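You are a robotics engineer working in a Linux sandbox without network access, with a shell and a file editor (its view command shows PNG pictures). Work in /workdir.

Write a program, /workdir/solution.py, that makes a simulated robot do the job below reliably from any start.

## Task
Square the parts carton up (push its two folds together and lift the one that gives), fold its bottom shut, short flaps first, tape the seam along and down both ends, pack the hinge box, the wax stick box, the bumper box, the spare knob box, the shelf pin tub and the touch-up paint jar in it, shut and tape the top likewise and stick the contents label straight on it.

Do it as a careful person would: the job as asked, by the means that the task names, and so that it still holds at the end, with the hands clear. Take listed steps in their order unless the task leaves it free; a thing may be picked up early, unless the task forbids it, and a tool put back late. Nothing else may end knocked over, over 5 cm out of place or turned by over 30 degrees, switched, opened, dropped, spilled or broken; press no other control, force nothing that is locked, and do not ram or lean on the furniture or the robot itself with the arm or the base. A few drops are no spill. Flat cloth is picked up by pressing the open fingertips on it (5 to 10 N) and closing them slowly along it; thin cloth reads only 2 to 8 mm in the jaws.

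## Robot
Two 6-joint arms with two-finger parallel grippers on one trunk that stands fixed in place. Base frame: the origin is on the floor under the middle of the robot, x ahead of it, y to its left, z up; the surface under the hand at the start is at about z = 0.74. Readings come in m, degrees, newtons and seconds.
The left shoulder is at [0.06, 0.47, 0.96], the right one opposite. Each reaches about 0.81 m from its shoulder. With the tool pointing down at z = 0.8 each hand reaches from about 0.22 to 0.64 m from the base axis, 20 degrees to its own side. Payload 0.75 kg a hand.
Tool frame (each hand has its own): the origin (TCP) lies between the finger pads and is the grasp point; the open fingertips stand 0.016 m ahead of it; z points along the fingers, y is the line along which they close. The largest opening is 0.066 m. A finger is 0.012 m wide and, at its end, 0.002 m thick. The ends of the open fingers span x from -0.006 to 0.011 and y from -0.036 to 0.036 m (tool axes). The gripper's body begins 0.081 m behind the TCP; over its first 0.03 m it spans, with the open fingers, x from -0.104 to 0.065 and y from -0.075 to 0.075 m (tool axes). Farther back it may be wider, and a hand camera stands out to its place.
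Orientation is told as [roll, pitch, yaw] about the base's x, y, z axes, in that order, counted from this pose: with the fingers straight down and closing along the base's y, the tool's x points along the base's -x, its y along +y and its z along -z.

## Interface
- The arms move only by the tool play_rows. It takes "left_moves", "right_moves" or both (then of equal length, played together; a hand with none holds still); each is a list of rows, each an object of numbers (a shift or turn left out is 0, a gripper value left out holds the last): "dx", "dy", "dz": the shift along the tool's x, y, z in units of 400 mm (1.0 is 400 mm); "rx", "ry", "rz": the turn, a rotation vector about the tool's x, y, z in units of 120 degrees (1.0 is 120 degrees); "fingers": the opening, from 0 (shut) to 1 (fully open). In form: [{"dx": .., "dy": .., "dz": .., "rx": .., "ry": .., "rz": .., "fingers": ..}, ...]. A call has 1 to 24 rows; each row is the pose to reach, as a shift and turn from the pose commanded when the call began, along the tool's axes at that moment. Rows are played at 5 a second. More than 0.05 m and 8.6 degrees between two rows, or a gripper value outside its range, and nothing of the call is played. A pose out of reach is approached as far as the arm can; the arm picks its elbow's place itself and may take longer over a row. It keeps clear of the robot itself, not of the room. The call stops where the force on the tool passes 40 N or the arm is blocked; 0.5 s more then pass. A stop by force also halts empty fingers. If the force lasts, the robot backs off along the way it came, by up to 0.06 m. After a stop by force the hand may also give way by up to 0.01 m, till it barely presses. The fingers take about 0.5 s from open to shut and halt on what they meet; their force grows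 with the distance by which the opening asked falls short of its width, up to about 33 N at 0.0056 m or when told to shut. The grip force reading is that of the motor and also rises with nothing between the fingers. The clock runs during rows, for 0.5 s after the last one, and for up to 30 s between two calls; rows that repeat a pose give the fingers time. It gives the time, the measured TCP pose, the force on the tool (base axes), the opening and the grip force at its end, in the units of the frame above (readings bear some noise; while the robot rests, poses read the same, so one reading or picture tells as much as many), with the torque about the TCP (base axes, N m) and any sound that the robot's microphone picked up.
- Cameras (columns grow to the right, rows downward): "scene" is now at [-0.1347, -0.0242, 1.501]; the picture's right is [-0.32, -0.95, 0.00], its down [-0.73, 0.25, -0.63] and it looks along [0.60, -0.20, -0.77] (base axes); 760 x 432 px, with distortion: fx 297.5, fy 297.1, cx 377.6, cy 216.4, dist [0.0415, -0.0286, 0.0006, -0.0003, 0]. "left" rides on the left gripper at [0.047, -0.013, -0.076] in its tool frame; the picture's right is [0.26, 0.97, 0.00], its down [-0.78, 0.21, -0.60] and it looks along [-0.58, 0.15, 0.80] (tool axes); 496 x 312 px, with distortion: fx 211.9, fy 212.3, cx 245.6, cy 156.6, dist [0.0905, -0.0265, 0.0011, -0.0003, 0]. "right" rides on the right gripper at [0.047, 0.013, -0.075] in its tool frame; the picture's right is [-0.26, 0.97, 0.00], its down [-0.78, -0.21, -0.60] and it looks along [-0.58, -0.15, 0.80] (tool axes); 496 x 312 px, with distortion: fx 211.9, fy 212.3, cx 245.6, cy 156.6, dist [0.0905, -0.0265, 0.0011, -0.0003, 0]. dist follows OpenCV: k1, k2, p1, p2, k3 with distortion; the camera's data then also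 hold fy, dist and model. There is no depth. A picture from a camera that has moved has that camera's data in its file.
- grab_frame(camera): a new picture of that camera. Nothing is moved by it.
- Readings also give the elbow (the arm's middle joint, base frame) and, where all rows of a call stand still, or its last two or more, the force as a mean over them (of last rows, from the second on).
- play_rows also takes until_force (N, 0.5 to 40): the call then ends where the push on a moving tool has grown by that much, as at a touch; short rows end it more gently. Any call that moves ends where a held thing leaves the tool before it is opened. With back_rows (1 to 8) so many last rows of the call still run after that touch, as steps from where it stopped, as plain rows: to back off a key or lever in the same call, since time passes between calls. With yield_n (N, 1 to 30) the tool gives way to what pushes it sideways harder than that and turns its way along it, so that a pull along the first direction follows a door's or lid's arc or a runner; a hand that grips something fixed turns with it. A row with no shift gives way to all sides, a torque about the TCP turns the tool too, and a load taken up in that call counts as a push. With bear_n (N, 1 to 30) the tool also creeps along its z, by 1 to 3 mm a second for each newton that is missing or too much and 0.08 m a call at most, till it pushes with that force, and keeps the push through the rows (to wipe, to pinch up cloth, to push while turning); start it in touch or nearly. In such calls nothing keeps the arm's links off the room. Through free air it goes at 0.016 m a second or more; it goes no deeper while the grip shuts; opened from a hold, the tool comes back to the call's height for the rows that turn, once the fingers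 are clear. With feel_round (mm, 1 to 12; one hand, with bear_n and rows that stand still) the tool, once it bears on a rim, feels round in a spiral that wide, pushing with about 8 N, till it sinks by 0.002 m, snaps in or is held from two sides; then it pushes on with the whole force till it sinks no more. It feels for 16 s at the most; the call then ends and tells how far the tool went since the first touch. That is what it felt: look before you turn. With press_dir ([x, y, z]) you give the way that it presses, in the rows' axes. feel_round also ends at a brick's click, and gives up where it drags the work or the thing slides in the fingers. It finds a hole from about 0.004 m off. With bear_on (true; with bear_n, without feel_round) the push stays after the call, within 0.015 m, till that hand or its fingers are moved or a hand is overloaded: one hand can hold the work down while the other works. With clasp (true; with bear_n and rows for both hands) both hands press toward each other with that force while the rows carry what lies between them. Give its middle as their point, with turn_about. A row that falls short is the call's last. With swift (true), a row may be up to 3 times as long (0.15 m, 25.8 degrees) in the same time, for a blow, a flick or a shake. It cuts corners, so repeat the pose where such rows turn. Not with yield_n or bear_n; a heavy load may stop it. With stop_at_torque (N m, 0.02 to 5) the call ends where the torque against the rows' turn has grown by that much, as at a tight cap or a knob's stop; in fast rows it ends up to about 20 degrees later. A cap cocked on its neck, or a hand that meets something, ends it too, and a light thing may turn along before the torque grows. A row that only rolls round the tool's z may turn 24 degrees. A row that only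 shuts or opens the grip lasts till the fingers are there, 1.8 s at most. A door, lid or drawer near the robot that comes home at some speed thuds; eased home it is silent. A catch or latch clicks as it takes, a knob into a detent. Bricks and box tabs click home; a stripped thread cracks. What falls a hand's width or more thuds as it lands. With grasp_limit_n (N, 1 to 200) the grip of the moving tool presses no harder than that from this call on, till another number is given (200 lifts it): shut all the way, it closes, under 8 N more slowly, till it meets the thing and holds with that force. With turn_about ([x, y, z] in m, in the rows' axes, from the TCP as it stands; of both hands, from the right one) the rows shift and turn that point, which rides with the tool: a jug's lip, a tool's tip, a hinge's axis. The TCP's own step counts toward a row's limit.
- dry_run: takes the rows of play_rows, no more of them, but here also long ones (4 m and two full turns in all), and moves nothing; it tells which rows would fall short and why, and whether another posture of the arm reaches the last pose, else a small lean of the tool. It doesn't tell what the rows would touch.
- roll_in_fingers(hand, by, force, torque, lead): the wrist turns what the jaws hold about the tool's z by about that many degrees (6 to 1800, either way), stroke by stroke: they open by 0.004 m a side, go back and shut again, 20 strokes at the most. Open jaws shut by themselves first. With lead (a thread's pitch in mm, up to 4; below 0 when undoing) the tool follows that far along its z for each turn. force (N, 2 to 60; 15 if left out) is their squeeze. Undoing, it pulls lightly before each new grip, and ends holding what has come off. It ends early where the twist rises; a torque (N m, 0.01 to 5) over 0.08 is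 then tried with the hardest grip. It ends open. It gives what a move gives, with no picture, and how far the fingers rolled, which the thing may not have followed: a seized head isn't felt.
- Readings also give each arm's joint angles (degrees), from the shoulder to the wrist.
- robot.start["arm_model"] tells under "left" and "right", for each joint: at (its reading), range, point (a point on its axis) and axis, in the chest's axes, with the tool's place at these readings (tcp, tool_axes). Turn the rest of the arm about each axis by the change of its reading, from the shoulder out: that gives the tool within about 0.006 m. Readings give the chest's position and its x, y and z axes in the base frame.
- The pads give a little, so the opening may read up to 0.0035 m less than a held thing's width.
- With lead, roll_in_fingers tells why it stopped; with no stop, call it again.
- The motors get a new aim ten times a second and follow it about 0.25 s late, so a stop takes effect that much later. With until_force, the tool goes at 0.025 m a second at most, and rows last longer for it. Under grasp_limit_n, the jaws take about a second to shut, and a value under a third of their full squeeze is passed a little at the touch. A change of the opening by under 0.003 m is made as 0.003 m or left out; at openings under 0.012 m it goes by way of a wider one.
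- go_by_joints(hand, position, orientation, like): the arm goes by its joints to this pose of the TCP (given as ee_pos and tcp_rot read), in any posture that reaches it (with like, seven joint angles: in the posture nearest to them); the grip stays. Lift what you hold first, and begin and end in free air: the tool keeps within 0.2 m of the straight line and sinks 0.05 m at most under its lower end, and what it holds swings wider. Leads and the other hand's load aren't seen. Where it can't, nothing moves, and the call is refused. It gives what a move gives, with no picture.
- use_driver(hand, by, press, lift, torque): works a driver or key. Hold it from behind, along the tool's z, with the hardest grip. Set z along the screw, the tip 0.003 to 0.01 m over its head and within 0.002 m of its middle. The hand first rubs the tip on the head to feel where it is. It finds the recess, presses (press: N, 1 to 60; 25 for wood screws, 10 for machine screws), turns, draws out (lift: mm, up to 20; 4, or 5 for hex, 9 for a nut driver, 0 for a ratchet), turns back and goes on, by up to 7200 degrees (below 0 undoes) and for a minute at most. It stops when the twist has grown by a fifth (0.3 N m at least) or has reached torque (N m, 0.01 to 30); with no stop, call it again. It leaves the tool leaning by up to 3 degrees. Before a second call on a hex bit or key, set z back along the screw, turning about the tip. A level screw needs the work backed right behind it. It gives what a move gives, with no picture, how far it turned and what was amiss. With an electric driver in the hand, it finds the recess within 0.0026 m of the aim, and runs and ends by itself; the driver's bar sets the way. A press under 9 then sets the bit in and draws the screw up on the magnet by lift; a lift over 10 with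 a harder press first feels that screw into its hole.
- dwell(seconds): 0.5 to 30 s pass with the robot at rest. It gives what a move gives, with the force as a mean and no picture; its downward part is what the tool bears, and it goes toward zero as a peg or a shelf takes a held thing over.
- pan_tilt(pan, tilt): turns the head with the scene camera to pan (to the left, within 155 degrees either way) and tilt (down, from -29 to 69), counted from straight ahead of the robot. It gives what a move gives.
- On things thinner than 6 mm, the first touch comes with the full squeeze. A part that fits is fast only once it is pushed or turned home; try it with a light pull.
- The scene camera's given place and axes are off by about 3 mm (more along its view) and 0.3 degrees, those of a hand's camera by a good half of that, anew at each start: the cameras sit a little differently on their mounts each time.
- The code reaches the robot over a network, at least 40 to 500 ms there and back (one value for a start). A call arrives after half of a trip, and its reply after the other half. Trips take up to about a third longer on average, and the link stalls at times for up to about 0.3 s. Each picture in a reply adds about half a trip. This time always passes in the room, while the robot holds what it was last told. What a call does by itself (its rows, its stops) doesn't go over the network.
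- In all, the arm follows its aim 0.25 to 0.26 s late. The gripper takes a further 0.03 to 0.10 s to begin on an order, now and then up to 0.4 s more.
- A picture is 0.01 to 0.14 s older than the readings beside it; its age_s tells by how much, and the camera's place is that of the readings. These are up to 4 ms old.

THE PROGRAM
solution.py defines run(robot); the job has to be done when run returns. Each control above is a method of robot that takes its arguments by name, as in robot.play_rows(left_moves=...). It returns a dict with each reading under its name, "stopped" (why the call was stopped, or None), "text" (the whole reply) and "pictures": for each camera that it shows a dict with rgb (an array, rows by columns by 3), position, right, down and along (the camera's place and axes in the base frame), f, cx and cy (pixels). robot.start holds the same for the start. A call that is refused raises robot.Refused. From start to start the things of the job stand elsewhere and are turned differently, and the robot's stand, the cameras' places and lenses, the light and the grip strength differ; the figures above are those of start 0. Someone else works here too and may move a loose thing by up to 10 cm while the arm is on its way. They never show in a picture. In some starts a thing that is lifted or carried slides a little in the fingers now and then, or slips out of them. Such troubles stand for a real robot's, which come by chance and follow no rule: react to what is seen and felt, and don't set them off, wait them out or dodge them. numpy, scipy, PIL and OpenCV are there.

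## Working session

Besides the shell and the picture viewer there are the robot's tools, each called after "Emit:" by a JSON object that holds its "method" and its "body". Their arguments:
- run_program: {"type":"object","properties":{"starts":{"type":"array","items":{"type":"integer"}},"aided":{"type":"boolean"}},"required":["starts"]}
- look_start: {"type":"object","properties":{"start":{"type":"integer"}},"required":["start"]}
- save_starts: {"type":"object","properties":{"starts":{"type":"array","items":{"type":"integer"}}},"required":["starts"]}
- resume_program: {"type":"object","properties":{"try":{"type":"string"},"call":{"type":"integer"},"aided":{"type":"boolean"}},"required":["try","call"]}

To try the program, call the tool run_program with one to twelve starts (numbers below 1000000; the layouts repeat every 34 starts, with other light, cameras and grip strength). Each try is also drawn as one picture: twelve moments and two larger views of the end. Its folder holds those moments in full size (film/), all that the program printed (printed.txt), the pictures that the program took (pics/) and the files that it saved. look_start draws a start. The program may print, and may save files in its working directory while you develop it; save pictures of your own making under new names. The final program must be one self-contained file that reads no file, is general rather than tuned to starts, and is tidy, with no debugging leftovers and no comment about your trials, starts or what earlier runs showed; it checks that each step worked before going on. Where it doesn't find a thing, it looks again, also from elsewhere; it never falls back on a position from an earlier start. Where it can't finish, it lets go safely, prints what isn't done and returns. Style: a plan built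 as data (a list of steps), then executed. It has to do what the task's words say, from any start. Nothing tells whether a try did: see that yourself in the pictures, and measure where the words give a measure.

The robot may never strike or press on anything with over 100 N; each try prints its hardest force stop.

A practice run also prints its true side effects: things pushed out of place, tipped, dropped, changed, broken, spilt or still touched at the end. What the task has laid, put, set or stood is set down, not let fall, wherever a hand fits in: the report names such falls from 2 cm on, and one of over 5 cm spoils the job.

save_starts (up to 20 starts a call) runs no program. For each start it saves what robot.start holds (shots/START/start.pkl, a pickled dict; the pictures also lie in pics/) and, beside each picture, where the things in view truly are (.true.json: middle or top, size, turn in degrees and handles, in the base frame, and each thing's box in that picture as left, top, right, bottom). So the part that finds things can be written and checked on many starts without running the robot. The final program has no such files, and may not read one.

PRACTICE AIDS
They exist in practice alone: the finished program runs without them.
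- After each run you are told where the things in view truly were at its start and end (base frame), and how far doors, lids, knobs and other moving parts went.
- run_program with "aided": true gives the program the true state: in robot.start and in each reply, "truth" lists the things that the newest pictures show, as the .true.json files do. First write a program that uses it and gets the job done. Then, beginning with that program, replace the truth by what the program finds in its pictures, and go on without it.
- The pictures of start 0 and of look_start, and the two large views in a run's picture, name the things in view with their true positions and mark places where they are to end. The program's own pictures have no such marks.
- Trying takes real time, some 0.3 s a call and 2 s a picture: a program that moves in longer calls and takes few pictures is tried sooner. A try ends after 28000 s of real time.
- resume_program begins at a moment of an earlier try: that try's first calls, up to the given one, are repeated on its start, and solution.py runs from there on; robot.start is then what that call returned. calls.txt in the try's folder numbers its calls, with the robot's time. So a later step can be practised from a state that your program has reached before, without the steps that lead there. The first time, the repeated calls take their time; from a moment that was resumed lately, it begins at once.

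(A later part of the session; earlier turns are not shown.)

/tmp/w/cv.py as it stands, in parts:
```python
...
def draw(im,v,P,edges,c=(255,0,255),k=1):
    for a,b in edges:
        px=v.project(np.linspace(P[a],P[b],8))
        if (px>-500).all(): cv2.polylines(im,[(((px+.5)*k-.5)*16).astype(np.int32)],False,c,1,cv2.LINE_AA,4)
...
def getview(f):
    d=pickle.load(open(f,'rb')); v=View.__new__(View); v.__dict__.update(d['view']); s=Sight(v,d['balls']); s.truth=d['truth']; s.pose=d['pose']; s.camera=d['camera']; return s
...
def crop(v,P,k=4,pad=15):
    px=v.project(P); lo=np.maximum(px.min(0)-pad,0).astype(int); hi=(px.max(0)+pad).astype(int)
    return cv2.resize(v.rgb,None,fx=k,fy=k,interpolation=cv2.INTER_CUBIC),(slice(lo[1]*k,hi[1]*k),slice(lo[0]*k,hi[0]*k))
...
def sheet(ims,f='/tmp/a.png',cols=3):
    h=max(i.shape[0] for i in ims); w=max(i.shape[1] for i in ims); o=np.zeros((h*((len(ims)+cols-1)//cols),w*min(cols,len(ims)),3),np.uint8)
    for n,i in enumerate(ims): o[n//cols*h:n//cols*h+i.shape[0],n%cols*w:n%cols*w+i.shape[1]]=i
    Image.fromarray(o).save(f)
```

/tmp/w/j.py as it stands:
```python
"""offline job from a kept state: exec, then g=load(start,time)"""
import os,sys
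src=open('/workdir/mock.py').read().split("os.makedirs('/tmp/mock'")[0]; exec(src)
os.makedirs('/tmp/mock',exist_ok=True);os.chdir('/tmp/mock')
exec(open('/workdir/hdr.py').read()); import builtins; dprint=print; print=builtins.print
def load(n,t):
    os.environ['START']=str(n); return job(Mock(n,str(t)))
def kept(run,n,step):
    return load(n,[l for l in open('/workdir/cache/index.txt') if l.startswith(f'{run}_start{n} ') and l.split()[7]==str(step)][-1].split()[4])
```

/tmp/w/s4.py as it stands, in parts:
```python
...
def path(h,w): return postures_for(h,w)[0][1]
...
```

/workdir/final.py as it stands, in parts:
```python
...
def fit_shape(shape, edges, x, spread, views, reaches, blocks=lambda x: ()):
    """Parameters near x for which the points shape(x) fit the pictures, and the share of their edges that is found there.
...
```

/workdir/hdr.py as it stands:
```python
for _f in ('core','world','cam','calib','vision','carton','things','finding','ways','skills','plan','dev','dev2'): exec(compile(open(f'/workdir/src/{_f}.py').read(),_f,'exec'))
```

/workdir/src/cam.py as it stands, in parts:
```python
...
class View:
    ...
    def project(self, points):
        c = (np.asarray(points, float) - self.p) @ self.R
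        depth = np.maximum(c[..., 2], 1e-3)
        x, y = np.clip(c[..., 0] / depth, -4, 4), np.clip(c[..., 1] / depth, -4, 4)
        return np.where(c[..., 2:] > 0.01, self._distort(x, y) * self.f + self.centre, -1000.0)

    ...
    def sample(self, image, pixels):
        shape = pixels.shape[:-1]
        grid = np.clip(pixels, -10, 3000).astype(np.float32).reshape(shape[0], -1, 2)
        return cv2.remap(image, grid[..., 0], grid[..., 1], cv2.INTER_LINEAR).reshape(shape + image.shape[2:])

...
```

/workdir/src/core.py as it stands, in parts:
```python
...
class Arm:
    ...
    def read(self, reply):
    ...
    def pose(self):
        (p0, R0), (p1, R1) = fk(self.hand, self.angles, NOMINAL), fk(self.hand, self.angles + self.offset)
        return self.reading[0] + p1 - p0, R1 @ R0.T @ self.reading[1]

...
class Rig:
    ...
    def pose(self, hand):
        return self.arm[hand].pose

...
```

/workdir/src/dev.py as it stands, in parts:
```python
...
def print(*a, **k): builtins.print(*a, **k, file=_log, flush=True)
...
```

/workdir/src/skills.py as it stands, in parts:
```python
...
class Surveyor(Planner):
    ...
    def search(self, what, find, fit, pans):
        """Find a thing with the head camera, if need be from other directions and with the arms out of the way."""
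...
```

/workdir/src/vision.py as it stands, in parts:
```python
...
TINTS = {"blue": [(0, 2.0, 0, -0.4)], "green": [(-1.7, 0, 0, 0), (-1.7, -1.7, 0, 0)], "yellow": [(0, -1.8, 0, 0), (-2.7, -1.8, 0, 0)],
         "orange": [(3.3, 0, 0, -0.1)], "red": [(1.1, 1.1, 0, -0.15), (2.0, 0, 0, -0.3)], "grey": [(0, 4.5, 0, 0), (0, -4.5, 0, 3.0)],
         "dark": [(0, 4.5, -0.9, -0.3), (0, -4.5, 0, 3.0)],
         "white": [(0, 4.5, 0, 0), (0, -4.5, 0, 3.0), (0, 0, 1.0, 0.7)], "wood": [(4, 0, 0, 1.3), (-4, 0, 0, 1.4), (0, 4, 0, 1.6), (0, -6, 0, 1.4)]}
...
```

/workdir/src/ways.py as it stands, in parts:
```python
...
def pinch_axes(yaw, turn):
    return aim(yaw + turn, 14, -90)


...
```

```bash
cd /workdir && grep -n "class Labeller" -A170 src/skills.py
```

```text
758:class Labeller(Packer):
759-    def rate_turn(self, K, turn):
760-        """How well the label can be brought onto the carton with the fingers turned so far from its length."""
761-        skip = NOT_CARTON + ("label",)
762-        return min(self.rate(L, laying_way(K, turn), 0, skip), self.rate(L, pinching_way(self.feeder, turn), 0.35, skip, K.blocks()) + 0.002)
763-
764-    def label_ratings(self, K):
765-        yield self.clearance(K.surface()) - 0.005
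766-        yield self.rate(R, dab_way(K, 0.046) + dab_way(K, -0.048), 0.7, NOT_CARTON)
767-        yield best_of(LABEL_TURNS, lambda turn: [self.rate_turn(K, turn)], 0.014)[0]
768-
769-    def take_label(self):
770-        """Put the carton where the label can be laid on it, and peel the label off the feeder."""
771-        if self.held[L] is not None:
772-            return
773-        self.rest()
774-        self.see_feeder()
775-        self.relocate(self.label_ratings, places_round(0.355, -0.15, -56, (-0.036, 0.055, -0.06, 0.065), (0, -5, 5, -10, -15)), UPRIGHT)
776-        K = self.see_placed_carton()
777-        _, self.turn = best_of(LABEL_TURNS, lambda turn: [self.rate_turn(K, turn)], 0.014)
778-        print('  turn', self.turn)  # DEV
779-        feeder = self.get_ready(self.see_feeder, lambda feeder: {L: pinching_way(feeder, self.turn)}, {L: 0.35})
780-        _, near, at, *up = pinching_way(feeder, self.turn)
781-        self.go(L, *near)
782-        self.settle(L)
783-        self.go(L, *at, step=0.01)
784-        self.settle(L); show(self, L)
785-        self.grip(L, 0)
786-        self.trace({L: up}, step=0.008); label_true(self, K)
787-        del self.things["label"]
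788-        self.held[L] = np.array([(0, 0, 0.02, 0.01)])
789-
790-    def label_pivot(self):
791-        """How far the label has turned between the fingers."""
792-        p, axes = self.pose(L)
793-        for pan in (-10, 5, -25):
794-            pivot, share = fit_hanging_label(p + 0.016 * axes[:, 2], axes @ pinch_axes(0, self.turn).T, self.scene(pan))
795-            print('  label pivot', pivot, share)  # DEV
796-            if share > 0.5:
797-                return pivot if abs(pivot) > 4 else 0.0
798-        self.let_go(L)
799-        self.grip(L, 0.35)
800-        raise Trouble("the label is not between the fingers")
801-
802-    def lay_label(self):
803-        """Lay the label down; the right hand holds it there while the left one lets go."""
804-        K = self.get_ready(self.see_carton, lambda K: {L: laying_way(K, self.turn)}, {L: None}); label_true(self, K)
805-        way = laying_way(K, self.turn - self.label_pivot())
806-        self.go(L, *way[1])
807-        self.settle(L)
808-        self.trace({L: way[2:-2]}, step=0.005); label_true(self, K); show(self, L)
809-        self.make_ready(R, dab_way(K, 0.03), 0.7)
810-        self.settle(R)
811-        self.trace({R: dab_way(K, 0.03)[1:]}, step=0.01); label_true(self, K)
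812-        self.let_go(L)
813-        self.grip(L, 0.15)
814-        self.trace({L: way[-2:-1]}, step=0.004)
815-        self.trace({L: way[-1:]}); label_true(self, K)
816-
817-    def press_label(self):
818-        """Press the label on all along, and see that it lies straight on the carton."""
819-        K = self.carton
820-        self.rest(L)
821-        if self.arm[R].push.any():
822-            self.trace({R: dab_way(K, 0.03)[1:2]}, step=0.012)
823-        else:
824-            self.make_ready(R, dab_way(K, 0.046), 0.7)
825-        for along in (0.046, 0, -0.025, -0.048):
826-            _, over, near, on = dab_way(K, along)
827-            self.trace({R: [over, near, on]}, step=0.012); label_true(self, K)
828-            self.trace({R: [near, over]}, step=0.012)
829-        self.trace({R: dab_way(K, along)[:1]})
830-        self.rest()
831-        K = self.see_carton(); label_true(self, K)
832-        top = K.at(0, 0, 0.002)
833-        label = self.search("label on the carton", lambda view: find_label(view, top - 0.12, top + 0.12, top[2], K.yaw), fit_label, (-10, 5, -25))
834-        print('  label at', (label.middle - top) @ rot(Z, K.yaw), label.yaw - K.yaw)  # DEV
835-        if abs(label.yaw - K.yaw) > 6:
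836-            raise Trouble("the label is not straight")
```

```bash
cd /workdir && grep -n "def fit_hanging_label" -B2 -A75 src/finding.py
```

```text
86-
87-
88:def fit_hanging_label(pinch, axes, view):
89-    """How far the label has pivoted from these axes between the fingertips at pinch, and how well it fits. It droops and twists."""
90-    def sheet(x):
91-        thirds = [LABEL[0] / 3 * rot(Y, slope) @ X for slope in x[5:]]
92-        spine = np.cumsum([-LABEL[0] / 2 * X] + thirds, 0)
93-        points = np.vstack([spine + LABEL[1] / 2 * Y, spine[::-1] - LABEL[1] / 2 * Y]) - PINCH
94-        return pinch + x[:3] + points @ (axes @ rot(Z, x[3] - 4) @ rot(X, x[4] + 13)).T
95-
96-    edges, spread = [("white", [(k, (k + 1) % 8) for k in range(8)])], vec(0.005, 0.005, 0.003, 10, 8, 5, 5, 5)
97-    x, share = max((fit_shape(sheet, lambda view, points: edges, [0, 0, 0, pivot, 0, 7, 25, 31], spread, [view], (0.012, 0.006, 0.003))
98-                    for pivot in (0, -12, 12, -25, 25)), key=lambda fit: fit[1])
99-    return x[3], share
100-
101-
102-def find_card(view, mark):
103-    """The instruction card that stands behind the marked place, as a block that begins at its lower edge."""
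104-    xs, ys = grid(mark + vec(0.17, -0.3, 0), mark + vec(0.4, 0.45, 0), 0.004)
105-    edge = np.linspace(-0.2 * Y, 0.2 * Y, 40)
106-    x, score = match(view.top_view(view.tint("white"), xs, ys, TABLE), xs, ys, np.vstack([edge + 0.006 * X, edge + 0.014 * X]),
107-                     np.vstack([edge - 0.008 * X, edge - 0.02 * X, 1.2 * edge[[0, 1, 2, -3, -2, -1]] + 0.006 * X]), range(-27, 28, 3))
108-    if score < 0.25:
109-        return block(mark + vec(0.28, 0.05, 0.13), (0.2, 0.56, 0.26))
110-    return block(vec(*x[:2], TABLE + 0.13) + 0.1 * heading(x[2]), (0.2, 0.44, 0.26), rot(Z, x[2]))
111-
112-
113-def find_gun(view, low, high):
114-    xs, ys = grid(low, high, 0.003)
115-    plus = np.vstack([ring(HUB, 0.025), border((0.11, 0.006), 5) + 0.005 * X])
116-    minus = np.vstack([ring(HUB, 0.048), border((0.15, 0.075), 5)])
117-    x, score = match(view.top_view(view.tint("red"), xs, ys, GUN_LEVEL + 0.02), xs, ys, plus, minus, range(-60, 61, 4))
118-    return Gun(x, x[2]), score
119-
120-
121-def gun_edges(view, points):
122-    return [("red", outline(view, points[:18]) + outline(view, points[18:], 18))]
123-
124-
125-def fallen_gun_edges(view, points):
126-    return [("orange", outline(view, points[:36])), ("red", outline(view, points[36:], 36))]
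127-
128-
129-def fit_gun(gun, views):
130-    points, edges = (np.vstack([GUN_ROLL, GUN_RED[18:]]), fallen_gun_edges) if gun.roll else (GUN_RED, gun_edges)
131-    x, share = fit_shape(lambda x: Gun(x, x[2], gun.roll).at(points), edges, [*gun.handle[:2], gun.yaw], LEVEL_SPREAD, views,
132-                         (0.014, 0.007, 0.003))
133-    return Gun(x, wrap(x[2]), gun.roll), share
134-
135-
136-def find_fallen_gun(view, low, high):
137-    """The gun in any of the ways in which it can rest, found by its handle."""
138-    xs, ys = grid(low, high, 0.003)
139-    bar = np.linspace(-0.05 * X, 0.05 * X, 12)
140-    x, score = match(view.top_view(view.tint("red"), xs, ys, GUN_LEVEL + 0.005), xs, ys, bar,
141-                     np.vstack([bar + 0.035 * Y, bar - 0.035 * Y]), range(0, 180, 6))
142-    fits = [fit_gun(Gun(x + shift * heading(yaw), yaw, roll), [view])
143-            for roll, yaw, shift in product((0, -90, 90, 180), (x[2], x[2] - 180), (-0.025, -0.005, 0.015))]
144-    print('  fallen', round(score, 2), [(gun.roll, round(gun.yaw), round(share, 2)) for gun, share in sorted(fits, key=lambda fit: -fit[1])[:6]])  # DEV
145-    return max(fits, key=lambda fit: fit[1] + (fit[0].roll == 0 and fit[1] > 0.85))[0], score
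146-
147-
148-def fit_grip(points, edges, grip, pose, views, reaches):
149-    """A grip as the pictures show it: the thing may have slid and pivoted between the fingers of a hand at this pose."""
150-    def changed(x):
151-        return grip[0] + vec(x[0], 0, x[1]), rot(Y, x[2]) @ grip[1]
152-
153-    def shape(x):
154-        p, axes = changed(x)
155-        return pose[0] + (points - p) @ axes @ pose[1].T
156-
157-    fits = []
158-    for slides, pivots in (((0,), (0, -12, 12, -26, 26)), ((-0.022, -0.045), range(-54, 55, 18))):
159-        fits += [fit_shape(shape, edges, [slide, 0.0002 * abs(pivot), pivot], vec(0.01, 0.01, 15), views, reaches)
160-                 for slide, pivot in product(slides, pivots)]
161-        if max(share for _, share in fits) > 0.5:
162-            break
163-    x, share = max(fits, key=lambda fit: fit[1])
```

```bash
cd /workdir && grep -h "label pivot\|label at\| turn " runs/091_start*/log.txt runs/090_start*/log.txt runs/089_start*/log.txt | paste - - - | head -50; grep -n "label" runs/091_start83/log.txt | tail -40; cat /tmp/w/cv.py; grep -n "def label_true" -A14 src/dev*.py
```

```text
== 13 turn the carton over t=839 real 731	KEEP 13 turn the carton over time 891.5 n 448	  turn -35
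  label pivot -0.8559424576940883 1.0	  label at [0.0015 0.0446 0.    ] -0.4375971859062844	== 13 turn the carton over t=910 real 833
KEEP 13 turn the carton over time 959.5 n 486	  turn -35	  label pivot 2.116230849771517 0.9655172413793104
  label at [-0.0016  0.0447  0.    ] -1.1774562298972455	== 13 turn the carton over t=814 real 741	KEEP 13 turn the carton over time 863.0 n 445
  turn -40	  label pivot -2.4458392458742115 0.8214285714285714	  label at [-0.0004  0.0439  0.    ] -1.963997400739025
== 13 turn the carton over t=1056 real 811	KEEP 13 turn the carton over time 1117.8 n 479	  turn -35
  label pivot -0.9128644783440616 1.0	  label at [-0.0021  0.048   0.    ] -0.04739200005690236	== 13 turn the carton over t=837 real 733
KEEP 13 turn the carton over time 886.0 n 469	  turn -50	  label pivot -1.1415159539772035 0.875
  label at [-0.0008  0.0465  0.    ] -1.2595524179770905	== 13 turn the carton over t=927 real 767	KEEP 13 turn the carton over time 980.7 n 453
  turn -35	  label pivot -1.785147587975296 0.875	  label at [-0.0026  0.0451  0.    ] -0.9867306077911024
== 13 turn the carton over t=798 real 706	KEEP 13 turn the carton over time 848.8 n 410	  turn -40
  label pivot -1.0266889869273688 1.0	  label at [0.0012 0.0439 0.    ] -0.46757906586157105	== 13 turn the carton over t=837 real 727
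KEEP 13 turn the carton over time 886.8 n 476	  turn -35	  label pivot -1.9831913733957216 0.76
  label at [0.0026 0.0445 0.    ] 0.22875971668409534	== 13 turn the carton over t=800 real 696	KEEP 13 turn the carton over time 846.5 n 450
  turn -35	  label pivot -3.349430171323948 0.8	  label at [-0.0013  0.0467  0.    ] -1.0432283634008854
== 13 turn the carton over t=803 real 711	KEEP 13 turn the carton over time 849.7 n 440	  turn -40
  label pivot -5.247437678429016 0.84	  label at [0.0024 0.0471 0.    ] 4.009628394940364	== 13 turn the carton over t=883 real 776
KEEP 13 turn the carton over time 931.3 n 494	  turn -40	  label pivot -0.4612290462147264 0.9655172413793104
  label at [0.0015 0.0446 0.    ] -0.5947786046608954	== 13 turn the carton over t=1049 real 856	KEEP 13 turn the carton over time 1102.1 n 505
  turn -40	  label pivot -1.9015827378903336 0.9310344827586207	  label at [0.0007 0.0452 0.    ] -0.5572082015386712
== 13 turn the carton over t=1099 real 1225	KEEP 13 turn the carton over time 1149.2 n 560	  turn -40
  label pivot -1.1008887377274272 0.8846153846153846	  label at [0.0007 0.0445 0.    ] -1.560579862901747	== 13 turn the carton over t=814 real 998
KEEP 13 turn the carton over time 866.0 n 453	  turn -35	  label pivot -2.6353232218875626 1.0
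  label at [0.0023 0.0415 0.    ] -0.9893876814323832	== 13 turn the carton over t=989 real 1186	KEEP 13 turn the carton over time 1040.3 n 502
  turn -35	  label pivot -0.5358572585021331 1.0	  label at [0.0017 0.0464 0.    ] 0.11176567058872422
== 13 turn the carton over t=1083 real 1237	KEEP 13 turn the carton over time 1131.8 n 569	  turn -35
  label pivot 0.08820807282226428 0.9615384615384616	  label at [0.0006 0.0458 0.    ] -1.3438850947145937	== 13 turn the carton over t=805 real 916
KEEP 13 turn the carton over time 859.0 n 438	  turn -35	  label pivot -0.7091106716385146 1.0
  label at [0.0019 0.047  0.    ] -0.09448328909143555	== 13 turn the carton over t=840 real 989	KEEP 13 turn the carton over time 892.9 n 434
  turn -40	  label pivot -0.5786638289744077 0.8461538461538461	  label at [0.0019 0.0441 0.    ] -1.0151285386620614
== 13 turn the carton over t=844 real 945	KEEP 13 turn the carton over time 894.2 n 457	  turn -35
  label pivot -1.8615641791264181 0.76	  label at [-0.0029  0.0458  0.    ] -0.852027960712185	== 13 turn the carton over t=887 real 1017
KEEP 13 turn the carton over time 944.5 n 468	  turn -35	  label pivot 0.6874076464307276 0.8333333333333334
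  label at [0.0027 0.0456 0.    ] -0.4184524929178792	== 13 turn the carton over t=1182 real 1204	KEEP 13 turn the carton over time 1246.4 n 525
  turn -40	  label pivot -1.287739107662702 0.8	  label at [0.0034 0.0445 0.    ] -1.182047889718575
== 13 turn the carton over t=731 real 841	KEEP 13 turn the carton over time 781.0 n 419	  turn -40
  label pivot 0.8127614613274514 0.7083333333333334	  label at [-0.0005  0.045   0.    ] -0.41662484007885325	== 13 turn the carton over t=885 real 889
KEEP 13 turn the carton over time 940.8 n 430	  label pivot -1.7252630501360147 0.7916666666666666	  label at [0.0013 0.044  0.    ] -1.5644327768991602
== 13 turn the carton over t=916 real 922	KEEP 13 turn the carton over time 972.6 n 452	  label pivot -2.772848020108866 1.0
  label at [-0.001   0.0461  0.    ] -0.3538071879030582	== 13 turn the carton over t=833 real 885	KEEP 13 turn the carton over time 881.9 n 459
  label pivot -0.33470283140249457 0.96875	  label at [-0.003  0.046  0.   ] -0.30102984647551523	== 13 turn the carton over t=844 real 898
KEEP 13 turn the carton over time 894.3 n 441	  label pivot -1.299527004477003 1.0	  label at [-0.0003  0.0444  0.    ] -1.7281083061729063
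== 13 turn the carton over t=862 real 888	KEEP 13 turn the carton over time 908.6 n 475	  label pivot -3.047173638050224 0.8
  label at [0.0015 0.0464 0.    ] 2.8675578656293226	== 13 turn the carton over t=949 real 951	KEEP 13 turn the carton over time 1004.8 n 450
  label pivot -1.4008137532944107 1.0	  label at [0.0014 0.0468 0.    ] -0.38323559505592186	== 13 turn the carton over t=796 real 818
KEEP 13 turn the carton over time 844.3 n 433	  label pivot -1.3639674275319114 0.8518518518518519	  label at [0.0008 0.0466 0.    ] 0.049491889366251485
== 13 turn the carton over t=1004 real 1057	KEEP 13 turn the carton over time 1051.0 n 559	  label pivot -3.078153547002319 0.8275862068965517
  label at [-0.0001  0.0461  0.    ] 2.6402642289923435	== 13 turn the carton over t=769 real 838	KEEP 13 turn the carton over time 817.1 n 447
  label pivot -1.4610232076193563 0.7916666666666666	  label at [-0.001   0.0468  0.    ] -0.5118594927998075	== 13 turn the carton over t=941 real 989
KEEP 13 turn the carton over time 990.0 n 503	== 13 turn the carton over t=997 real 981	KEEP 13 turn the carton over time 1053.3 n 478
5:#67 see label [ 2. -2.] 0 [0.73 0.96]
432:== 23 lay the label on t=1487 real 1243
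433:#786 see label [ 1. -2.] 0 [0.74 0.96]
437:#793 see label [ 1. -2.] 1 [0.74 0.96]
438:#798 see label [ 1. -2.] 1 [0.74 0.96]
440:#805 label u-165 a237 z79 yaw63 tilt28 [ 50. 106.]
443:#810 label u11 a44 z90 yaw-1 tilt23 [ 68. 111.]
444:  label pivot -5.247437678429016 0.84
445:#814 label u2 a47 z12 yaw4 tilt12 [ 1. 23.]
447:#818 label u2 a47 z12 yaw5 tilt22 [ 1. 23.]
448:#821 label u-0 a47 z3 yaw5 tilt4 [1. 5.]
449:KEEP 23 lay the label on time 1555.9 n 821
450:== 24 press the label on, straight t=1556 real 1307
451:#826 label u-0 a47 z2 yaw5 tilt0 [1. 2.]
452:#828 label u-0 a47 z2 yaw5 tilt0 [1. 2.]
453:#830 label u-0 a47 z2 yaw5 tilt0 [1. 2.]
454:#832 label u-0 a47 z2 yaw5 tilt0 [1. 2.]
456:#837 label u-0 a47 z2 yaw5 tilt0 [1. 2.]
457:#838 see label on the carton  [0.89 1.  ]
458:  label at [0.0024 0.0471 0.    ] 4.009628394940364
459:KEEP 24 press the label on, straight time 1594.6 n 838
exec(open('/tmp/w/j.py').read())
from PIL import Image
def draw(im,v,P,edges,c=(255,0,255),k=1):
    for a,b in edges:
        px=v.project(np.linspace(P[a],P[b],8))
        if (px>-500).all(): cv2.polylines(im,[(((px+.5)*k-.5)*16).astype(np.int32)],False,c,1,cv2.LINE_AA,4)
class G: pass
def getview(f):
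    d=pickle.load(open(f,'rb')); v=View.__new__(View); v.__dict__.update(d['view']); s=Sight(v,d['balls']); s.truth=d['truth']; s.pose=d['pose']; s.camera=d['camera']; return s
def truecarton(v):
    g=G(); g.fresh=T=v.truth; c,u,a,m,th=box_truth(g,False)
    stance=LYING if abs(a[2])<.5 else ON_FLAPS if c[2]>.84 else UPRIGHT; end='top' if stance==UPRIGHT else 'bottom'
    fl=[np.mean([T[n]['now'] for n in (f'{s} {end} flap' for s in ss) if n in T] or [84]) for ss in (('left','right'),('front','back'))]
    K=Carton(c,azimuth(u),stance,fl); return Carton(c,azimuth(u),stance,fl,(90-th)*np.sign(np.cross(K.up,u)@m))
def crop(v,P,k=4,pad=15):
    px=v.project(P); lo=np.maximum(px.min(0)-pad,0).astype(int); hi=(px.max(0)+pad).astype(int)
    return cv2.resize(v.rgb,None,fx=k,fy=k,interpolation=cv2.INTER_CUBIC),(slice(lo[1]*k,hi[1]*k),slice(lo[0]*k,hi[0]*k))
def dots(im,v,K,k,c):
    w,at,n=edge_points(v,K.points(),K.edges(),K.blocks())
    for p in at: cv2.circle(im,tuple((((p+.5)*k-.5)*16).astype(int).tolist()),16,c,-1,cv2.LINE_AA,4)
def sheet(ims,f='/tmp/a.png',cols=3):
    h=max(i.shape[0] for i in ims); w=max(i.shape[1] for i in ims); o=np.zeros((h*((len(ims)+cols-1)//cols),w*min(cols,len(ims)),3),np.uint8)
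    for n,i in enumerate(ims): o[n//cols*h:n//cols*h+i.shape[0],n%cols*w:n%cols*w+i.shape[1]]=i
    Image.fromarray(o).save(f)
src/dev2.py:70:def label_true(g, K):
src/dev2.py-71-    t = g.fresh.get('contents label')
src/dev2.py-72-    if not t: print(g.n, 'label unseen'); return
src/dev2.py-73-    c = np.array(t['centre']) - K.at(0, 0)
src/dev2.py-74-    print(f"#{g.n} label u{c@K.along*1000:.0f} a{c@K.across*1000:.0f} z{c[2]*1000:.0f} yaw{wrap(t['yaw']+90-K.yaw):.0f} tilt{t['tilt']}", ((np.array(t['foot_top_z']) - K.at(0, 0)[2]) * 1000).round())
src/dev2.py-75-def in_carton(g, name):
src/dev2.py-76-    t = g.fresh.get(name); K = g.carton
src/dev2.py-77-    if not t: print('   unseen', name); return
src/dev2.py-78-    c = np.array(t['centre']) - K.at(0, 0); b = BERTHS[name]
src/dev2.py-79-    print(f"   IN {name} du{(c@K.along-b.last)*1000:.0f} da{(c@K.across-b.across)*1000:.0f} yaw{wrap(t['yaw']-K.yaw,180):.0f} tilt{t['tilt']}", ((np.array(t['foot_top_z']) - TABLE) * 1000).round())
src/dev2.py-80-def true_item_grip(g, item, grip):
src/dev2.py-81-    t = g.fresh.get(item.name)
src/dev2.py-82-    if not t: return
src/dev2.py-83-    p, T = g.pose(L); G = T @ grip[1].T
src/dev2.py-84-    print('   true   ', ((G.T @ (p - t['centre']) + item.size[2] / 2 * Z - grip[0]) * 1000).round(), 'tilt', t['tilt'], 'planned', np.degrees(np.arccos(G[2, 2])).round())
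```

```bash
cd /workdir && grep -n "PINCH\|def pinch_axes\|def pinching_way\|def laying_way\|def dab_way\|LABEL" src/ways.py src/things.py | head -30; sed -n '/def pinch_axes/,$p' src/ways.py; sed -n '/^def fit_shape/,/^def /p' src/vision.py
```

```text
src/ways.py:190:def pinch_axes(yaw, turn):
src/ways.py:194:def pinching_way(feeder, turn):
src/ways.py:196:    p, axes = tip(feeder.middle + feeder.axes @ PINCH - 0.001 * Z, pinch_axes(feeder.yaw, turn))
src/ways.py:201:def laying_way(K, turn):
src/ways.py:204:    way = [tip(K.at(PINCH[0] + 0.016 * min(1, up / 0.05) ** 2, PINCH[1] + LABEL_ACROSS, up + 0.002), axes)
src/ways.py:209:def dab_way(K, along):
src/ways.py:212:    return [(*tip(K.at(along, LABEL_ACROSS, up), axes), -force * Z) for up, force in ((0.045, 0), (0.022, 0), (0.007, 0), (0.002, 10))]
src/things.py:77:LABEL, LABEL_LEVEL, LABEL_ACROSS = vec(0.114, 0.076), TABLE + 0.075, 0.044
src/things.py:78:PINCH = vec(-0.047, 0.013, 0)
src/things.py:91:        return [block(self.middle, (*LABEL, 0.002), self.axes)]
def pinch_axes(yaw, turn):
    return aim(yaw + turn, 14, -90)


def pinching_way(feeder, turn):
    """The left hand takes the label by its free corner and peels it off."""
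    p, axes = tip(feeder.middle + feeder.axes @ PINCH - 0.001 * Z, pinch_axes(feeder.yaw, turn))
    return [(p - back * axes[:, 2], axes) for back in (0.075, 0.04, 0)] + [
        (p + feeder.axes @ by, axes) for by in (vec(-0.01, 0, 0.02), vec(-0.03, 0, 0.06), vec(-0.04, 0.02, 0.13))]


def laying_way(K, turn):
    """The label's far end hangs down and touches first; then the rest is laid on, and the fingers draw back."""
    axes = aim(K.yaw + turn, 8, -90)
    way = [tip(K.at(PINCH[0] + 0.016 * min(1, up / 0.05) ** 2, PINCH[1] + LABEL_ACROSS, up + 0.002), axes)
           for up in (0.1, 0.07, 0.05, 0.04, 0.03, 0.02, 0.008)]
    return way + [(way[-1][0] - back * axes[:, 2] + up * Z, axes) for back, up in ((0.035, 0), (0.085, 0.04))]


def dab_way(K, along):
    """The right hand's open fingertips press the label on."""
    axes = aim(K.yaw + 180, 55)
    return [(*tip(K.at(along, LABEL_ACROSS, up), axes), -force * Z) for up, force in ((0.045, 0), (0.022, 0), (0.007, 0), (0.002, 10))]
def fit_shape(shape, edges, x, spread, views, reaches, blocks=lambda x: ()):
    """Parameters near x for which the points shape(x) fit the pictures, and the share of their edges that is found there.

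    edges(view, points) gives pairs of a tint and its edges; reaches are the ever shorter distances searched, in metres."""
    x, first = np.array(x, float), np.array(x, float)

    def misfit(x, found):
        points = shape(x)
        return np.concatenate([((view.project(weights @ points) - at) * normals).sum(1) for view, weights, at, normals in found] + [np.zeros(0)])

    for reach in reaches:
        points, found, looked = shape(x), [], 0
        for view in views:
            span = np.ceil(2 * max(1.5, reach * view.f[0] / np.linalg.norm(points.mean(0) - view.p))) / 2
            offsets = np.arange(-span, span + 0.1, 0.5)
            for tint, pairs in edges(view, points):
                weights, at, normals = edge_points(view, points, pairs, blocks(x))
                looked += len(at)
                if len(at):
                    strength = edge_strength(view, tint, at, normals, offsets)
                    best = (strength * np.exp(-0.7 * (offsets / span) ** 2)).argmax(1)
                    near = strength ** 4 * (np.abs(offsets - offsets[best, None]) < 1.6)
                    good = strength[np.arange(len(at)), best] > 0.17
                    shift = (near @ offsets) / (near.sum(1) + 1e-12)
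                    found.append((view, weights[good], (at + shift[:, None] * normals)[good], normals[good]))
        for _ in range(4):
            off = misfit(x, found)
            slopes = np.column_stack([(misfit(x + 0.02 * step, found) - off) / 0.02 for step in np.diag(spread)])
            weighted = slopes.T / (1 + (off / max(0.7, span / 4)) ** 2)
            x -= spread * np.linalg.solve(weighted @ slopes + np.eye(len(x)), weighted @ off + (x - first) / spread)
    return x, float((np.abs(misfit(x, found)) < 1.3).sum() / max(looked, 12))


def in_and_around(view, points):
```

```bash
cd /workdir && cat > /tmp/w/t70.py <<'E'
exec(open('/tmp/w/cv.py').read())
import glob,re,sys,os
ims=[]
for run in sys.argv[1:]:
    log=open(f'runs/{run}/log.txt').read()
    m=re.search(r'#(\d+) label u.*\n  label pivot (\S+)',log); n=int(m.group(1))
    turn=int(re.search(r'\n  turn (\S+)',log).group(1)) if '\n  turn ' in log else -50
    fs=[f for f in sorted(glob.glob(f'runs/{run}/views/*s.pkl')) if int(os.path.basename(f)[:4])>=n][:1]
    print(run,n,m.group(2),fs,[os.path.basename(f) for f in sorted(glob.glob(f'runs/{run}/views/*')) if n-8<int(os.path.basename(f)[:4])<n+14])
    v=getview(fs[0]); 
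    p,ax=v.pose[L] if isinstance(v.pose,dict) else v.pose
    pinch=p+.016*ax[:,2]; axes=ax@pinch_axes(0,turn).T
    def shp(x):
        thirds = [LABEL[0] / 3 * rot(Y, slope) @ X for slope in x[5:]]
        spine = np.cumsum([-LABEL[0] / 2 * X] + thirds, 0)
        points = np.vstack([spine + LABEL[1] / 2 * Y, spine[::-1] - LABEL[1] / 2 * Y]) - PINCH
        return pinch + x[:3] + points @ (axes @ rot(Z, x[3] - 4) @ rot(X, x[4] + 13)).T
    E=[(k,(k+1)%8) for k in range(8)]
    edges, spread = [("white", E)], vec(0.005, 0.005, 0.003, 10, 8, 5, 5, 5)
    fits=[fit_shape(shp, lambda view, points: edges, [0, 0, 0, pivot, 0, 7, 25, 31], spread, [v], (0.012, 0.006, 0.003)) for pivot in (0,-12,12)]
    for x,s in fits: print('   ',(x*([1000]*3+[1]*5)).round(1),round(s,2))
    x=max(fits,key=lambda f:f[1])[0]
    P=shp(x); im,sl=crop(v,P,7,12); draw(im,v,P,E,k=7); ims.append(im[sl])
sheet(ims)
E
python3 /tmp/w/t70.py 091_start83 091_start70 089_start44 089_start48 091_start107 091_start84
```

```text
Traceback (most recent call last):
  File "/tmp/w/t70.py", line 5, in <module>
    log=open(f'runs/{run}/log.txt').read()
        ~~~~^^^^^^^^^^^^^^^^^^^^^^^
FileNotFoundError: [Errno 2] No such file or directory: 'runs/091_start83/log.txt'
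```

```bash
cd /workdir && cat /tmp/w/j.py; sed -i "s#f'runs/#f'/workdir/runs/#g" /tmp/w/t70.py; python3 /tmp/w/t70.py 091_start83 091_start70 089_start44 089_start48 091_start107 091_start84
```

```text
"""offline job from a kept state: exec, then g=load(start,time)"""
import os,sys
src=open('/workdir/mock.py').read().split("os.makedirs('/tmp/mock'")[0]; exec(src)
os.makedirs('/tmp/mock',exist_ok=True);os.chdir('/tmp/mock')
exec(open('/workdir/hdr.py').read()); import builtins; dprint=print; print=builtins.print
def load(n,t):
    os.environ['START']=str(n); return job(Mock(n,str(t)))
def kept(run,n,step):
    return load(n,[l for l in open('/workdir/cache/index.txt') if l.startswith(f'{run}_start{n} ') and l.split()[7]==str(step)][-1].split()[4])
091_start83 810 -5.247437678429016 ['/workdir/runs/091_start83/views/0810s.pkl'] ['0808s.pkl', '0810s.pkl', '0811s.pkl']
    [ 0.5 -2.4  0.4 -2.3 -0.1  6.3 24.7 30.5] 0.79
    [ 1.2 -2.5  0.7 -3.   0.6  6.1 25.  30.8] 0.8
    [-0.4 -1.8  0.3 -0.6  0.1  6.5 24.8 29.2] 0.83
091_start70 865 -0.9128644783440616 ['/workdir/runs/091_start70/views/0865s.pkl'] ['0863s.pkl', '0865s.pkl', '0866s.pkl']
    [ 0.9  0.6  0.7 -1.  -1.2  7.1 26.1 30.7] 1.0
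    [ 1.2  0.5  0.7 -1.6 -1.4  7.  25.8 30.9] 1.0
    [ 0.3  0.9  0.6 -0.2 -1.2  7.  26.2 30.3] 1.0
089_start44 848 -3.047173638050224 ['/workdir/runs/089_start44/views/0848s.pkl'] ['0846s.pkl', '0848s.pkl', '0849s.pkl']
    [ 0.4 -1.1  0.6 -6.7  3.9  5.8 23.3 28.9] 0.75
    [ 1.1 -1.7  0.7 -7.8  3.9  5.6 23.3 29.6] 0.76
    [-1.3  0.1  0.  -1.4  4.8  5.9 22.2 27.2] 0.69
089_start48 965 -3.078153547002319 ['/workdir/runs/089_start48/views/0965s.pkl'] ['0963s.pkl', '0965s.pkl', '0966s.pkl']
    [-2.4  0.2 -0.3 -6.1 -0.4  6.  22.6 28.9] 0.79
    [-1.3  0.5 -0.1 -7.9  0.9  5.2 21.9 29.2] 0.79
    [-3.1  0.  -0.6 -4.  -0.6  6.8 23.2 27.5] 0.69
091_start107 808 -0.8559424576940883 ['/workdir/runs/091_start107/views/0808s.pkl'] ['0806s.pkl', '0808s.pkl', '0809s.pkl']
    [-1.  -1.3  0.2 -0.7 -0.7  7.5 26.1 30.7] 1.0
    [-0.4 -1.8  0.3 -1.7 -0.7  7.5 25.8 31.1] 1.0
    [-1.4 -1.4  0.2  0.1 -0.5  7.7 26.4 30.5] 1.0
091_start84 870 -0.4612290462147264 ['/workdir/runs/091_start84/views/0870s.pkl'] ['0868s.pkl', '0870s.pkl', '0871s.pkl']
    [-0.8 -2.   0.4 -0.5 -1.6  6.8 25.5 29.3] 1.0
    [-0.7 -2.1  0.4 -0.9 -1.9  6.6 25.4 29.3] 0.97
    [-1.2 -2.   0.3 -0.1 -1.7  6.6 25.5 29.3] 0.97
```

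View /tmp/a.png

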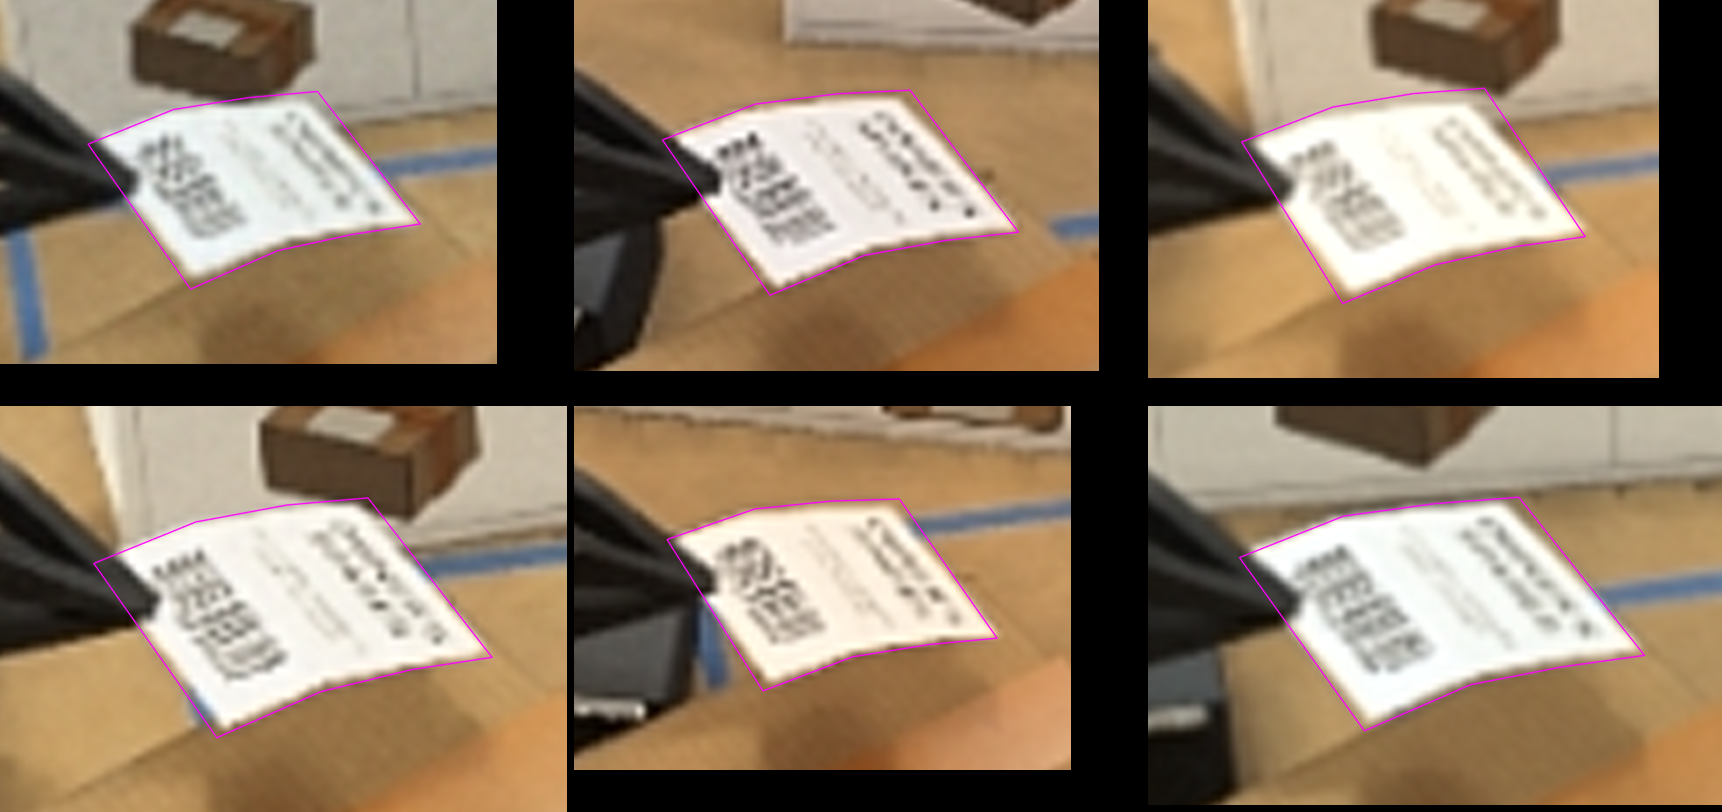

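```bash
cd /workdir && sed -n '/def tint/,/def [a-z_]*(self/p' src/cam.py src/vision.py; sed -n '/^def edge_strength/,/^def /p' src/vision.py; sed -n 60,87p src/finding.py; grep -n '"white"' src/*.py | grep -v old_
```

```text
    def tint(self, name):
        """How much each pixel has of a colour, from 0 to 1."""
        if name not in self.maps:
            sums = [a * self.red + b * self.blue + c * self.light + d for a, b, c, d in TINTS[name]]
            self.maps[name] = np.clip(np.min(sums, 0), 0, 1).astype(np.float32)
        return self.maps[name]

    def sees(self, points, blocks=()):
def edge_strength(view, tint, at, normals, offsets):
    """How much like an edge the picture is at offsets (half a pixel apart) along the normals.

    For a tint that is its fall toward the outside, for "line" a dark line, for "any" a step or line in the brightness."""
    wide = np.r_[offsets[0] - np.arange(4, 0, -1) / 2, offsets, offsets[-1] + np.arange(1, 5) / 2]
    across = at[:, None] + wide[:, None] * normals[:, None]
    image, along = view.tint(tint) if tint in TINTS else view.light, normals[:, None, ::-1] * [1, -1]
    profile = np.mean([view.sample(image, across + k * along) for k in ((-1, 0, 1) if tint in TINTS else (-2, -1, 0, 1, 2))], 0)
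    step = profile[:, 2:-6] - profile[:, 6:-2]
    if tint in TINTS:
        return np.maximum(step, 0)
    line = (profile[:, :-8] + profile[:, 8:]) / 2 - profile[:, 4:-4]
    return 4 * np.tanh((np.hypot(step, line) if tint == "any" else 1.5 * np.maximum(line, 0)) / 0.6)


def fit_shape(shape, edges, x, spread, views, reaches, blocks=lambda x: ()):
    return options[-1][::-1]


def level_shape(points):
    """The function that places points by x, y and yaw."""
    return lambda x: vec(x[0], x[1], 0) + points @ about_z(np.radians(x[2])).T


LEVEL_SPREAD = vec(0.02, 0.02, 10)


def find_label(view, low, high, level=LABEL_LEVEL, yaw=0.0):
    xs, ys = grid(low, high, 0.003)
    x, score = match(view.top_view(view.tint("white"), xs, ys, level), xs, ys, border(LABEL - 0.01), border(LABEL + 0.016),
                     yaw + np.arange(-44, 45, 4))
    return Feeder(x, x[2], level), score


def fit_label(feeder, views):
    def sheet(x):
        """A bright label looks a little larger than it is."""
        return level_shape(border(LABEL + x[3], 1) + feeder.middle[2] * Z)(x)

    x, share = fit_shape(sheet, lambda view, points: [("white", outline(view, points))], [*feeder.middle[:2], feeder.yaw, 0.002],
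                         vec(*LEVEL_SPREAD, 0.001), views, (0.008, 0.004, 0.002))
    return Feeder(x, x[2], feeder.middle[2]), share


src/finding.py:40:    own, white = (view.top_view(view.tint(tint), xs, ys, TABLE + sample.size[2]) for tint in (sample.tint, "white"))
src/finding.py:73:    x, score = match(view.top_view(view.tint("white"), xs, ys, level), xs, ys, border(LABEL - 0.01), border(LABEL + 0.016),
src/finding.py:83:    x, share = fit_shape(sheet, lambda view, points: [("white", outline(view, points))], [*feeder.middle[:2], feeder.yaw, 0.002],
src/finding.py:96:    edges, spread = [("white", [(k, (k + 1) % 8) for k in range(8)])], vec(0.005, 0.005, 0.003, 10, 8, 5, 5, 5)
src/finding.py:106:    x, score = match(view.top_view(view.tint("white"), xs, ys, TABLE), xs, ys, np.vstack([edge + 0.006 * X, edge + 0.014 * X]),
src/vision.py:9:         "white": [(0, 4.5, 0, 0), (0, -4.5, 0, 3.0), (0, 0, 1.0, 0.7)], "wood": [(4, 0, 0, 1.3), (-4, 0, 0, 1.4), (0, 4, 0, 1.6), (0, -6, 0, 1.4)]}
```

```bash
cd /workdir && sed -n 1,45p src/vision.py; cat > /tmp/w/t71.py <<'E'
exec(open('/tmp/w/cv.py').read())
import glob,re,sys,os
TINTS['bright']=eval(sys.argv[1])
res=[]
for d in sorted(glob.glob('/workdir/runs/09[01]_start*')+glob.glob('/workdir/runs/089_start*')):
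    log=open(f'{d}/log.txt').read()
    m=re.search(r'#(\d+) label u.*\n  label pivot (\S+)',log)
    if not m: continue
    n=int(m.group(1))
    t=re.search(r'\n  turn (\S+)',log); 
    fs=[f for f in sorted(glob.glob(f'{d}/views/*s.pkl')) if int(os.path.basename(f)[:4])>=n][:1]
    v=getview(fs[0]); p,ax=v.pose[L]
    turn=int(t.group(1)) if t else None
    if turn is None: continue
    pinch=p+.016*ax[:,2]; axes=ax@pinch_axes(0,turn).T
    def shp(x):
        thirds = [LABEL[0] / 3 * rot(Y, slope) @ X for slope in x[5:]]
        spine = np.cumsum([-LABEL[0] / 2 * X] + thirds, 0)
        points = np.vstack([spine + LABEL[1] / 2 * Y, spine[::-1] - LABEL[1] / 2 * Y]) - PINCH
        return pinch + x[:3] + points @ (axes @ rot(Z, x[3] - 4) @ rot(X, x[4] + 13)).T
    E=[(k,(k+1)%8) for k in range(8)]
    out=[]
    for tint in ('white','bright'):
        edges, spread = [(tint, E)], vec(0.005, 0.005, 0.003, 10, 8, 5, 5, 5)
        fits=[fit_shape(shp, lambda view, points: edges, [0, 0, 0, pivot, 0, 7, 25, 31], spread, [v], (0.012, 0.006, 0.003)) for pivot in (0,-12,12,-25,25)]
        x,s=max(fits,key=lambda f:f[1]); out+=[x[3],s]
    lab=v.sample(v.light,v.project(shp(x)[[3,4,5,6]]*.85+.15*shp(x).mean(0)))
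    res.append(out); print(d[-12:],turn,np.round(out,2),lab.round(2))
res=np.array(res); print(res.mean(0),res.std(0),res.min(0),res.max(0))
E
python3 /tmp/w/t71.py "[(0,4.5,0,0),(0,0,1.5,0.0)]"
```

```text
# ---------------------------------------------------------------- fitting shapes to pictures

# A tint is the least of some sums of a pixel's redness, blueness and lightness, counted from those of the bench, and one.
TINTS = {"blue": [(0, 2.0, 0, -0.4)], "green": [(-1.7, 0, 0, 0), (-1.7, -1.7, 0, 0)], "yellow": [(0, -1.8, 0, 0), (-2.7, -1.8, 0, 0)],
         "orange": [(3.3, 0, 0, -0.1)], "red": [(1.1, 1.1, 0, -0.15), (2.0, 0, 0, -0.3)], "grey": [(0, 4.5, 0, 0), (0, -4.5, 0, 3.0)],
         "dark": [(0, 4.5, -0.9, -0.3), (0, -4.5, 0, 3.0)],
         "white": [(0, 4.5, 0, 0), (0, -4.5, 0, 3.0), (0, 0, 1.0, 0.7)], "wood": [(4, 0, 0, 1.3), (-4, 0, 0, 1.4), (0, 4, 0, 1.6), (0, -6, 0, 1.4)]}


class Sight(View):
    """A view that knows its colours and where the arms stand in its way."""

    def __init__(self, view, balls):
        self.__dict__.update(view.__dict__)
        self.balls, self.maps = balls, {}
        logs = np.log(cv2.GaussianBlur(self.rgb.astype(np.float32), (0, 0), 0.6) + 8)
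        red, blue, light = logs[..., 0] - logs[..., 1], logs[..., 2] - logs[..., 1], logs.mean(2)
        wood = (np.abs(red - 0.24) < 0.16) & (np.abs(blue + 0.42) < 0.18) & (light > 4.4)
        usual = (0.215, -0.39, 4.95)
        self.red, self.blue, self.light = (m - (np.median(m[wood]) if wood.mean() > 0.05 else u) for m, u in zip((red, blue, light), usual))

    def balance(self, points):
        """Count the colours from those at these points, such as a carton's shaded floor."""
        pixels, self.maps = self.project(points), {}
        self.red, self.blue, self.light = (m - np.median(self.sample(m, pixels)) for m in (self.red, self.blue, self.light))

    def tint(self, name):
        """How much each pixel has of a colour, from 0 to 1."""
        if name not in self.maps:
            sums = [a * self.red + b * self.blue + c * self.light + d for a, b, c, d in TINTS[name]]
            self.maps[name] = np.clip(np.min(sums, 0), 0, 1).astype(np.float32)
        return self.maps[name]

    def sees(self, points, blocks=()):
        """Which points lie in the picture, with neither an arm nor one of the blocks before them."""
        rays = points - self.p
        far = np.linalg.norm(rays, axis=1)
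        rays = rays / far[:, None]
        centres, radii = self.balls[0] - self.p, self.balls[1] + 0.003
        along = rays @ centres.T
        hidden = ((centres ** 2).sum(1) - along ** 2 < radii ** 2) & (along > 0) & (along < far[:, None])
        seen = self.shows(self.project(points), 3) & ~hidden[:, np.linalg.norm(centres, axis=1) > radii + 0.004].any(1)
        for centre, R, half in blocks:
/090_start69 -40 [-1.14  0.88  0.35  0.96] [0.51 0.52 0.56 0.58]
/090_start71 -35 [-2.7   1.    0.07  1.  ] [0.5  0.56 0.59 0.59]
/090_start73 -35 [-0.02  0.96  1.99  1.  ] [0.52 0.55 0.55 0.55]
/090_start74 -35 [-3.22  0.96  0.87  1.  ] [0.55 0.57 0.59 0.62]
/090_start75 -35 [-0.59  1.    0.47  0.96] [0.4  0.44 0.45 0.46]
/090_start79 -40 [-1.49  0.81  1.14  1.  ] [0.57 0.57 0.59 0.6 ]
/090_start80 -35 [-1.16  0.8   1.28  0.96] [0.56 0.55 0.58 0.59]
/090_start82 -35 [0.54 0.83 1.29 1.  ] [0.49 0.52 0.54 0.57]
/090_start86 -40 [-1.23  0.8   1.14  0.96] [0.57 0.57 0.59 0.6 ]
/090_start87 -40 [0.8  0.71 1.95 0.96] [0.55 0.59 0.61 0.61]
091_start107 -35 [-0.69  1.    1.11  1.  ] [0.55 0.59 0.61 0.62]
091_start108 -35 [-1.5   0.97  1.02  1.  ] [0.58 0.59 0.59 0.6 ]
/091_start68 -40 [-1.25  0.85  0.96  0.96] [0.44 0.46 0.46 0.48]
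/091_start70 -35 [-1.02  1.    0.77  0.96] [0.57 0.56 0.6  0.61]
/091_start72 -50 [-1.4   0.88  0.47  0.96] [0.42 0.4  0.42 0.42]
/091_start76 -35 [-1.16  0.88  1.03  0.96] [0.51 0.52 0.54 0.55]
/091_start77 -40 [-1.09  1.    0.94  1.  ] [0.55 0.57 0.58 0.58]
/091_start78 -35 [-2.02  0.76  0.77  1.  ] [0.46 0.45 0.48 0.49]
/091_start81 -35 [-3.25  0.8   0.76  1.  ] [0.55 0.57 0.59 0.59]
/091_start83 -40 [-5.26  0.84  0.88  0.96] [0.57 0.58 0.61 0.62]
/091_start84 -40 [-0.55  1.    1.64  0.97] [0.59 0.61 0.61 0.63]
/091_start85 -40 [-1.98  0.93  1.13  0.93] [0.54 0.55 0.58 0.58]
[-1.4262  0.8939  1.0012  0.9763] [1.2962 0.0899 0.4562 0.0227] [-5.2627  0.7083  0.0683  0.9259] [0.8013 1.     1.9925 1.    ]
```

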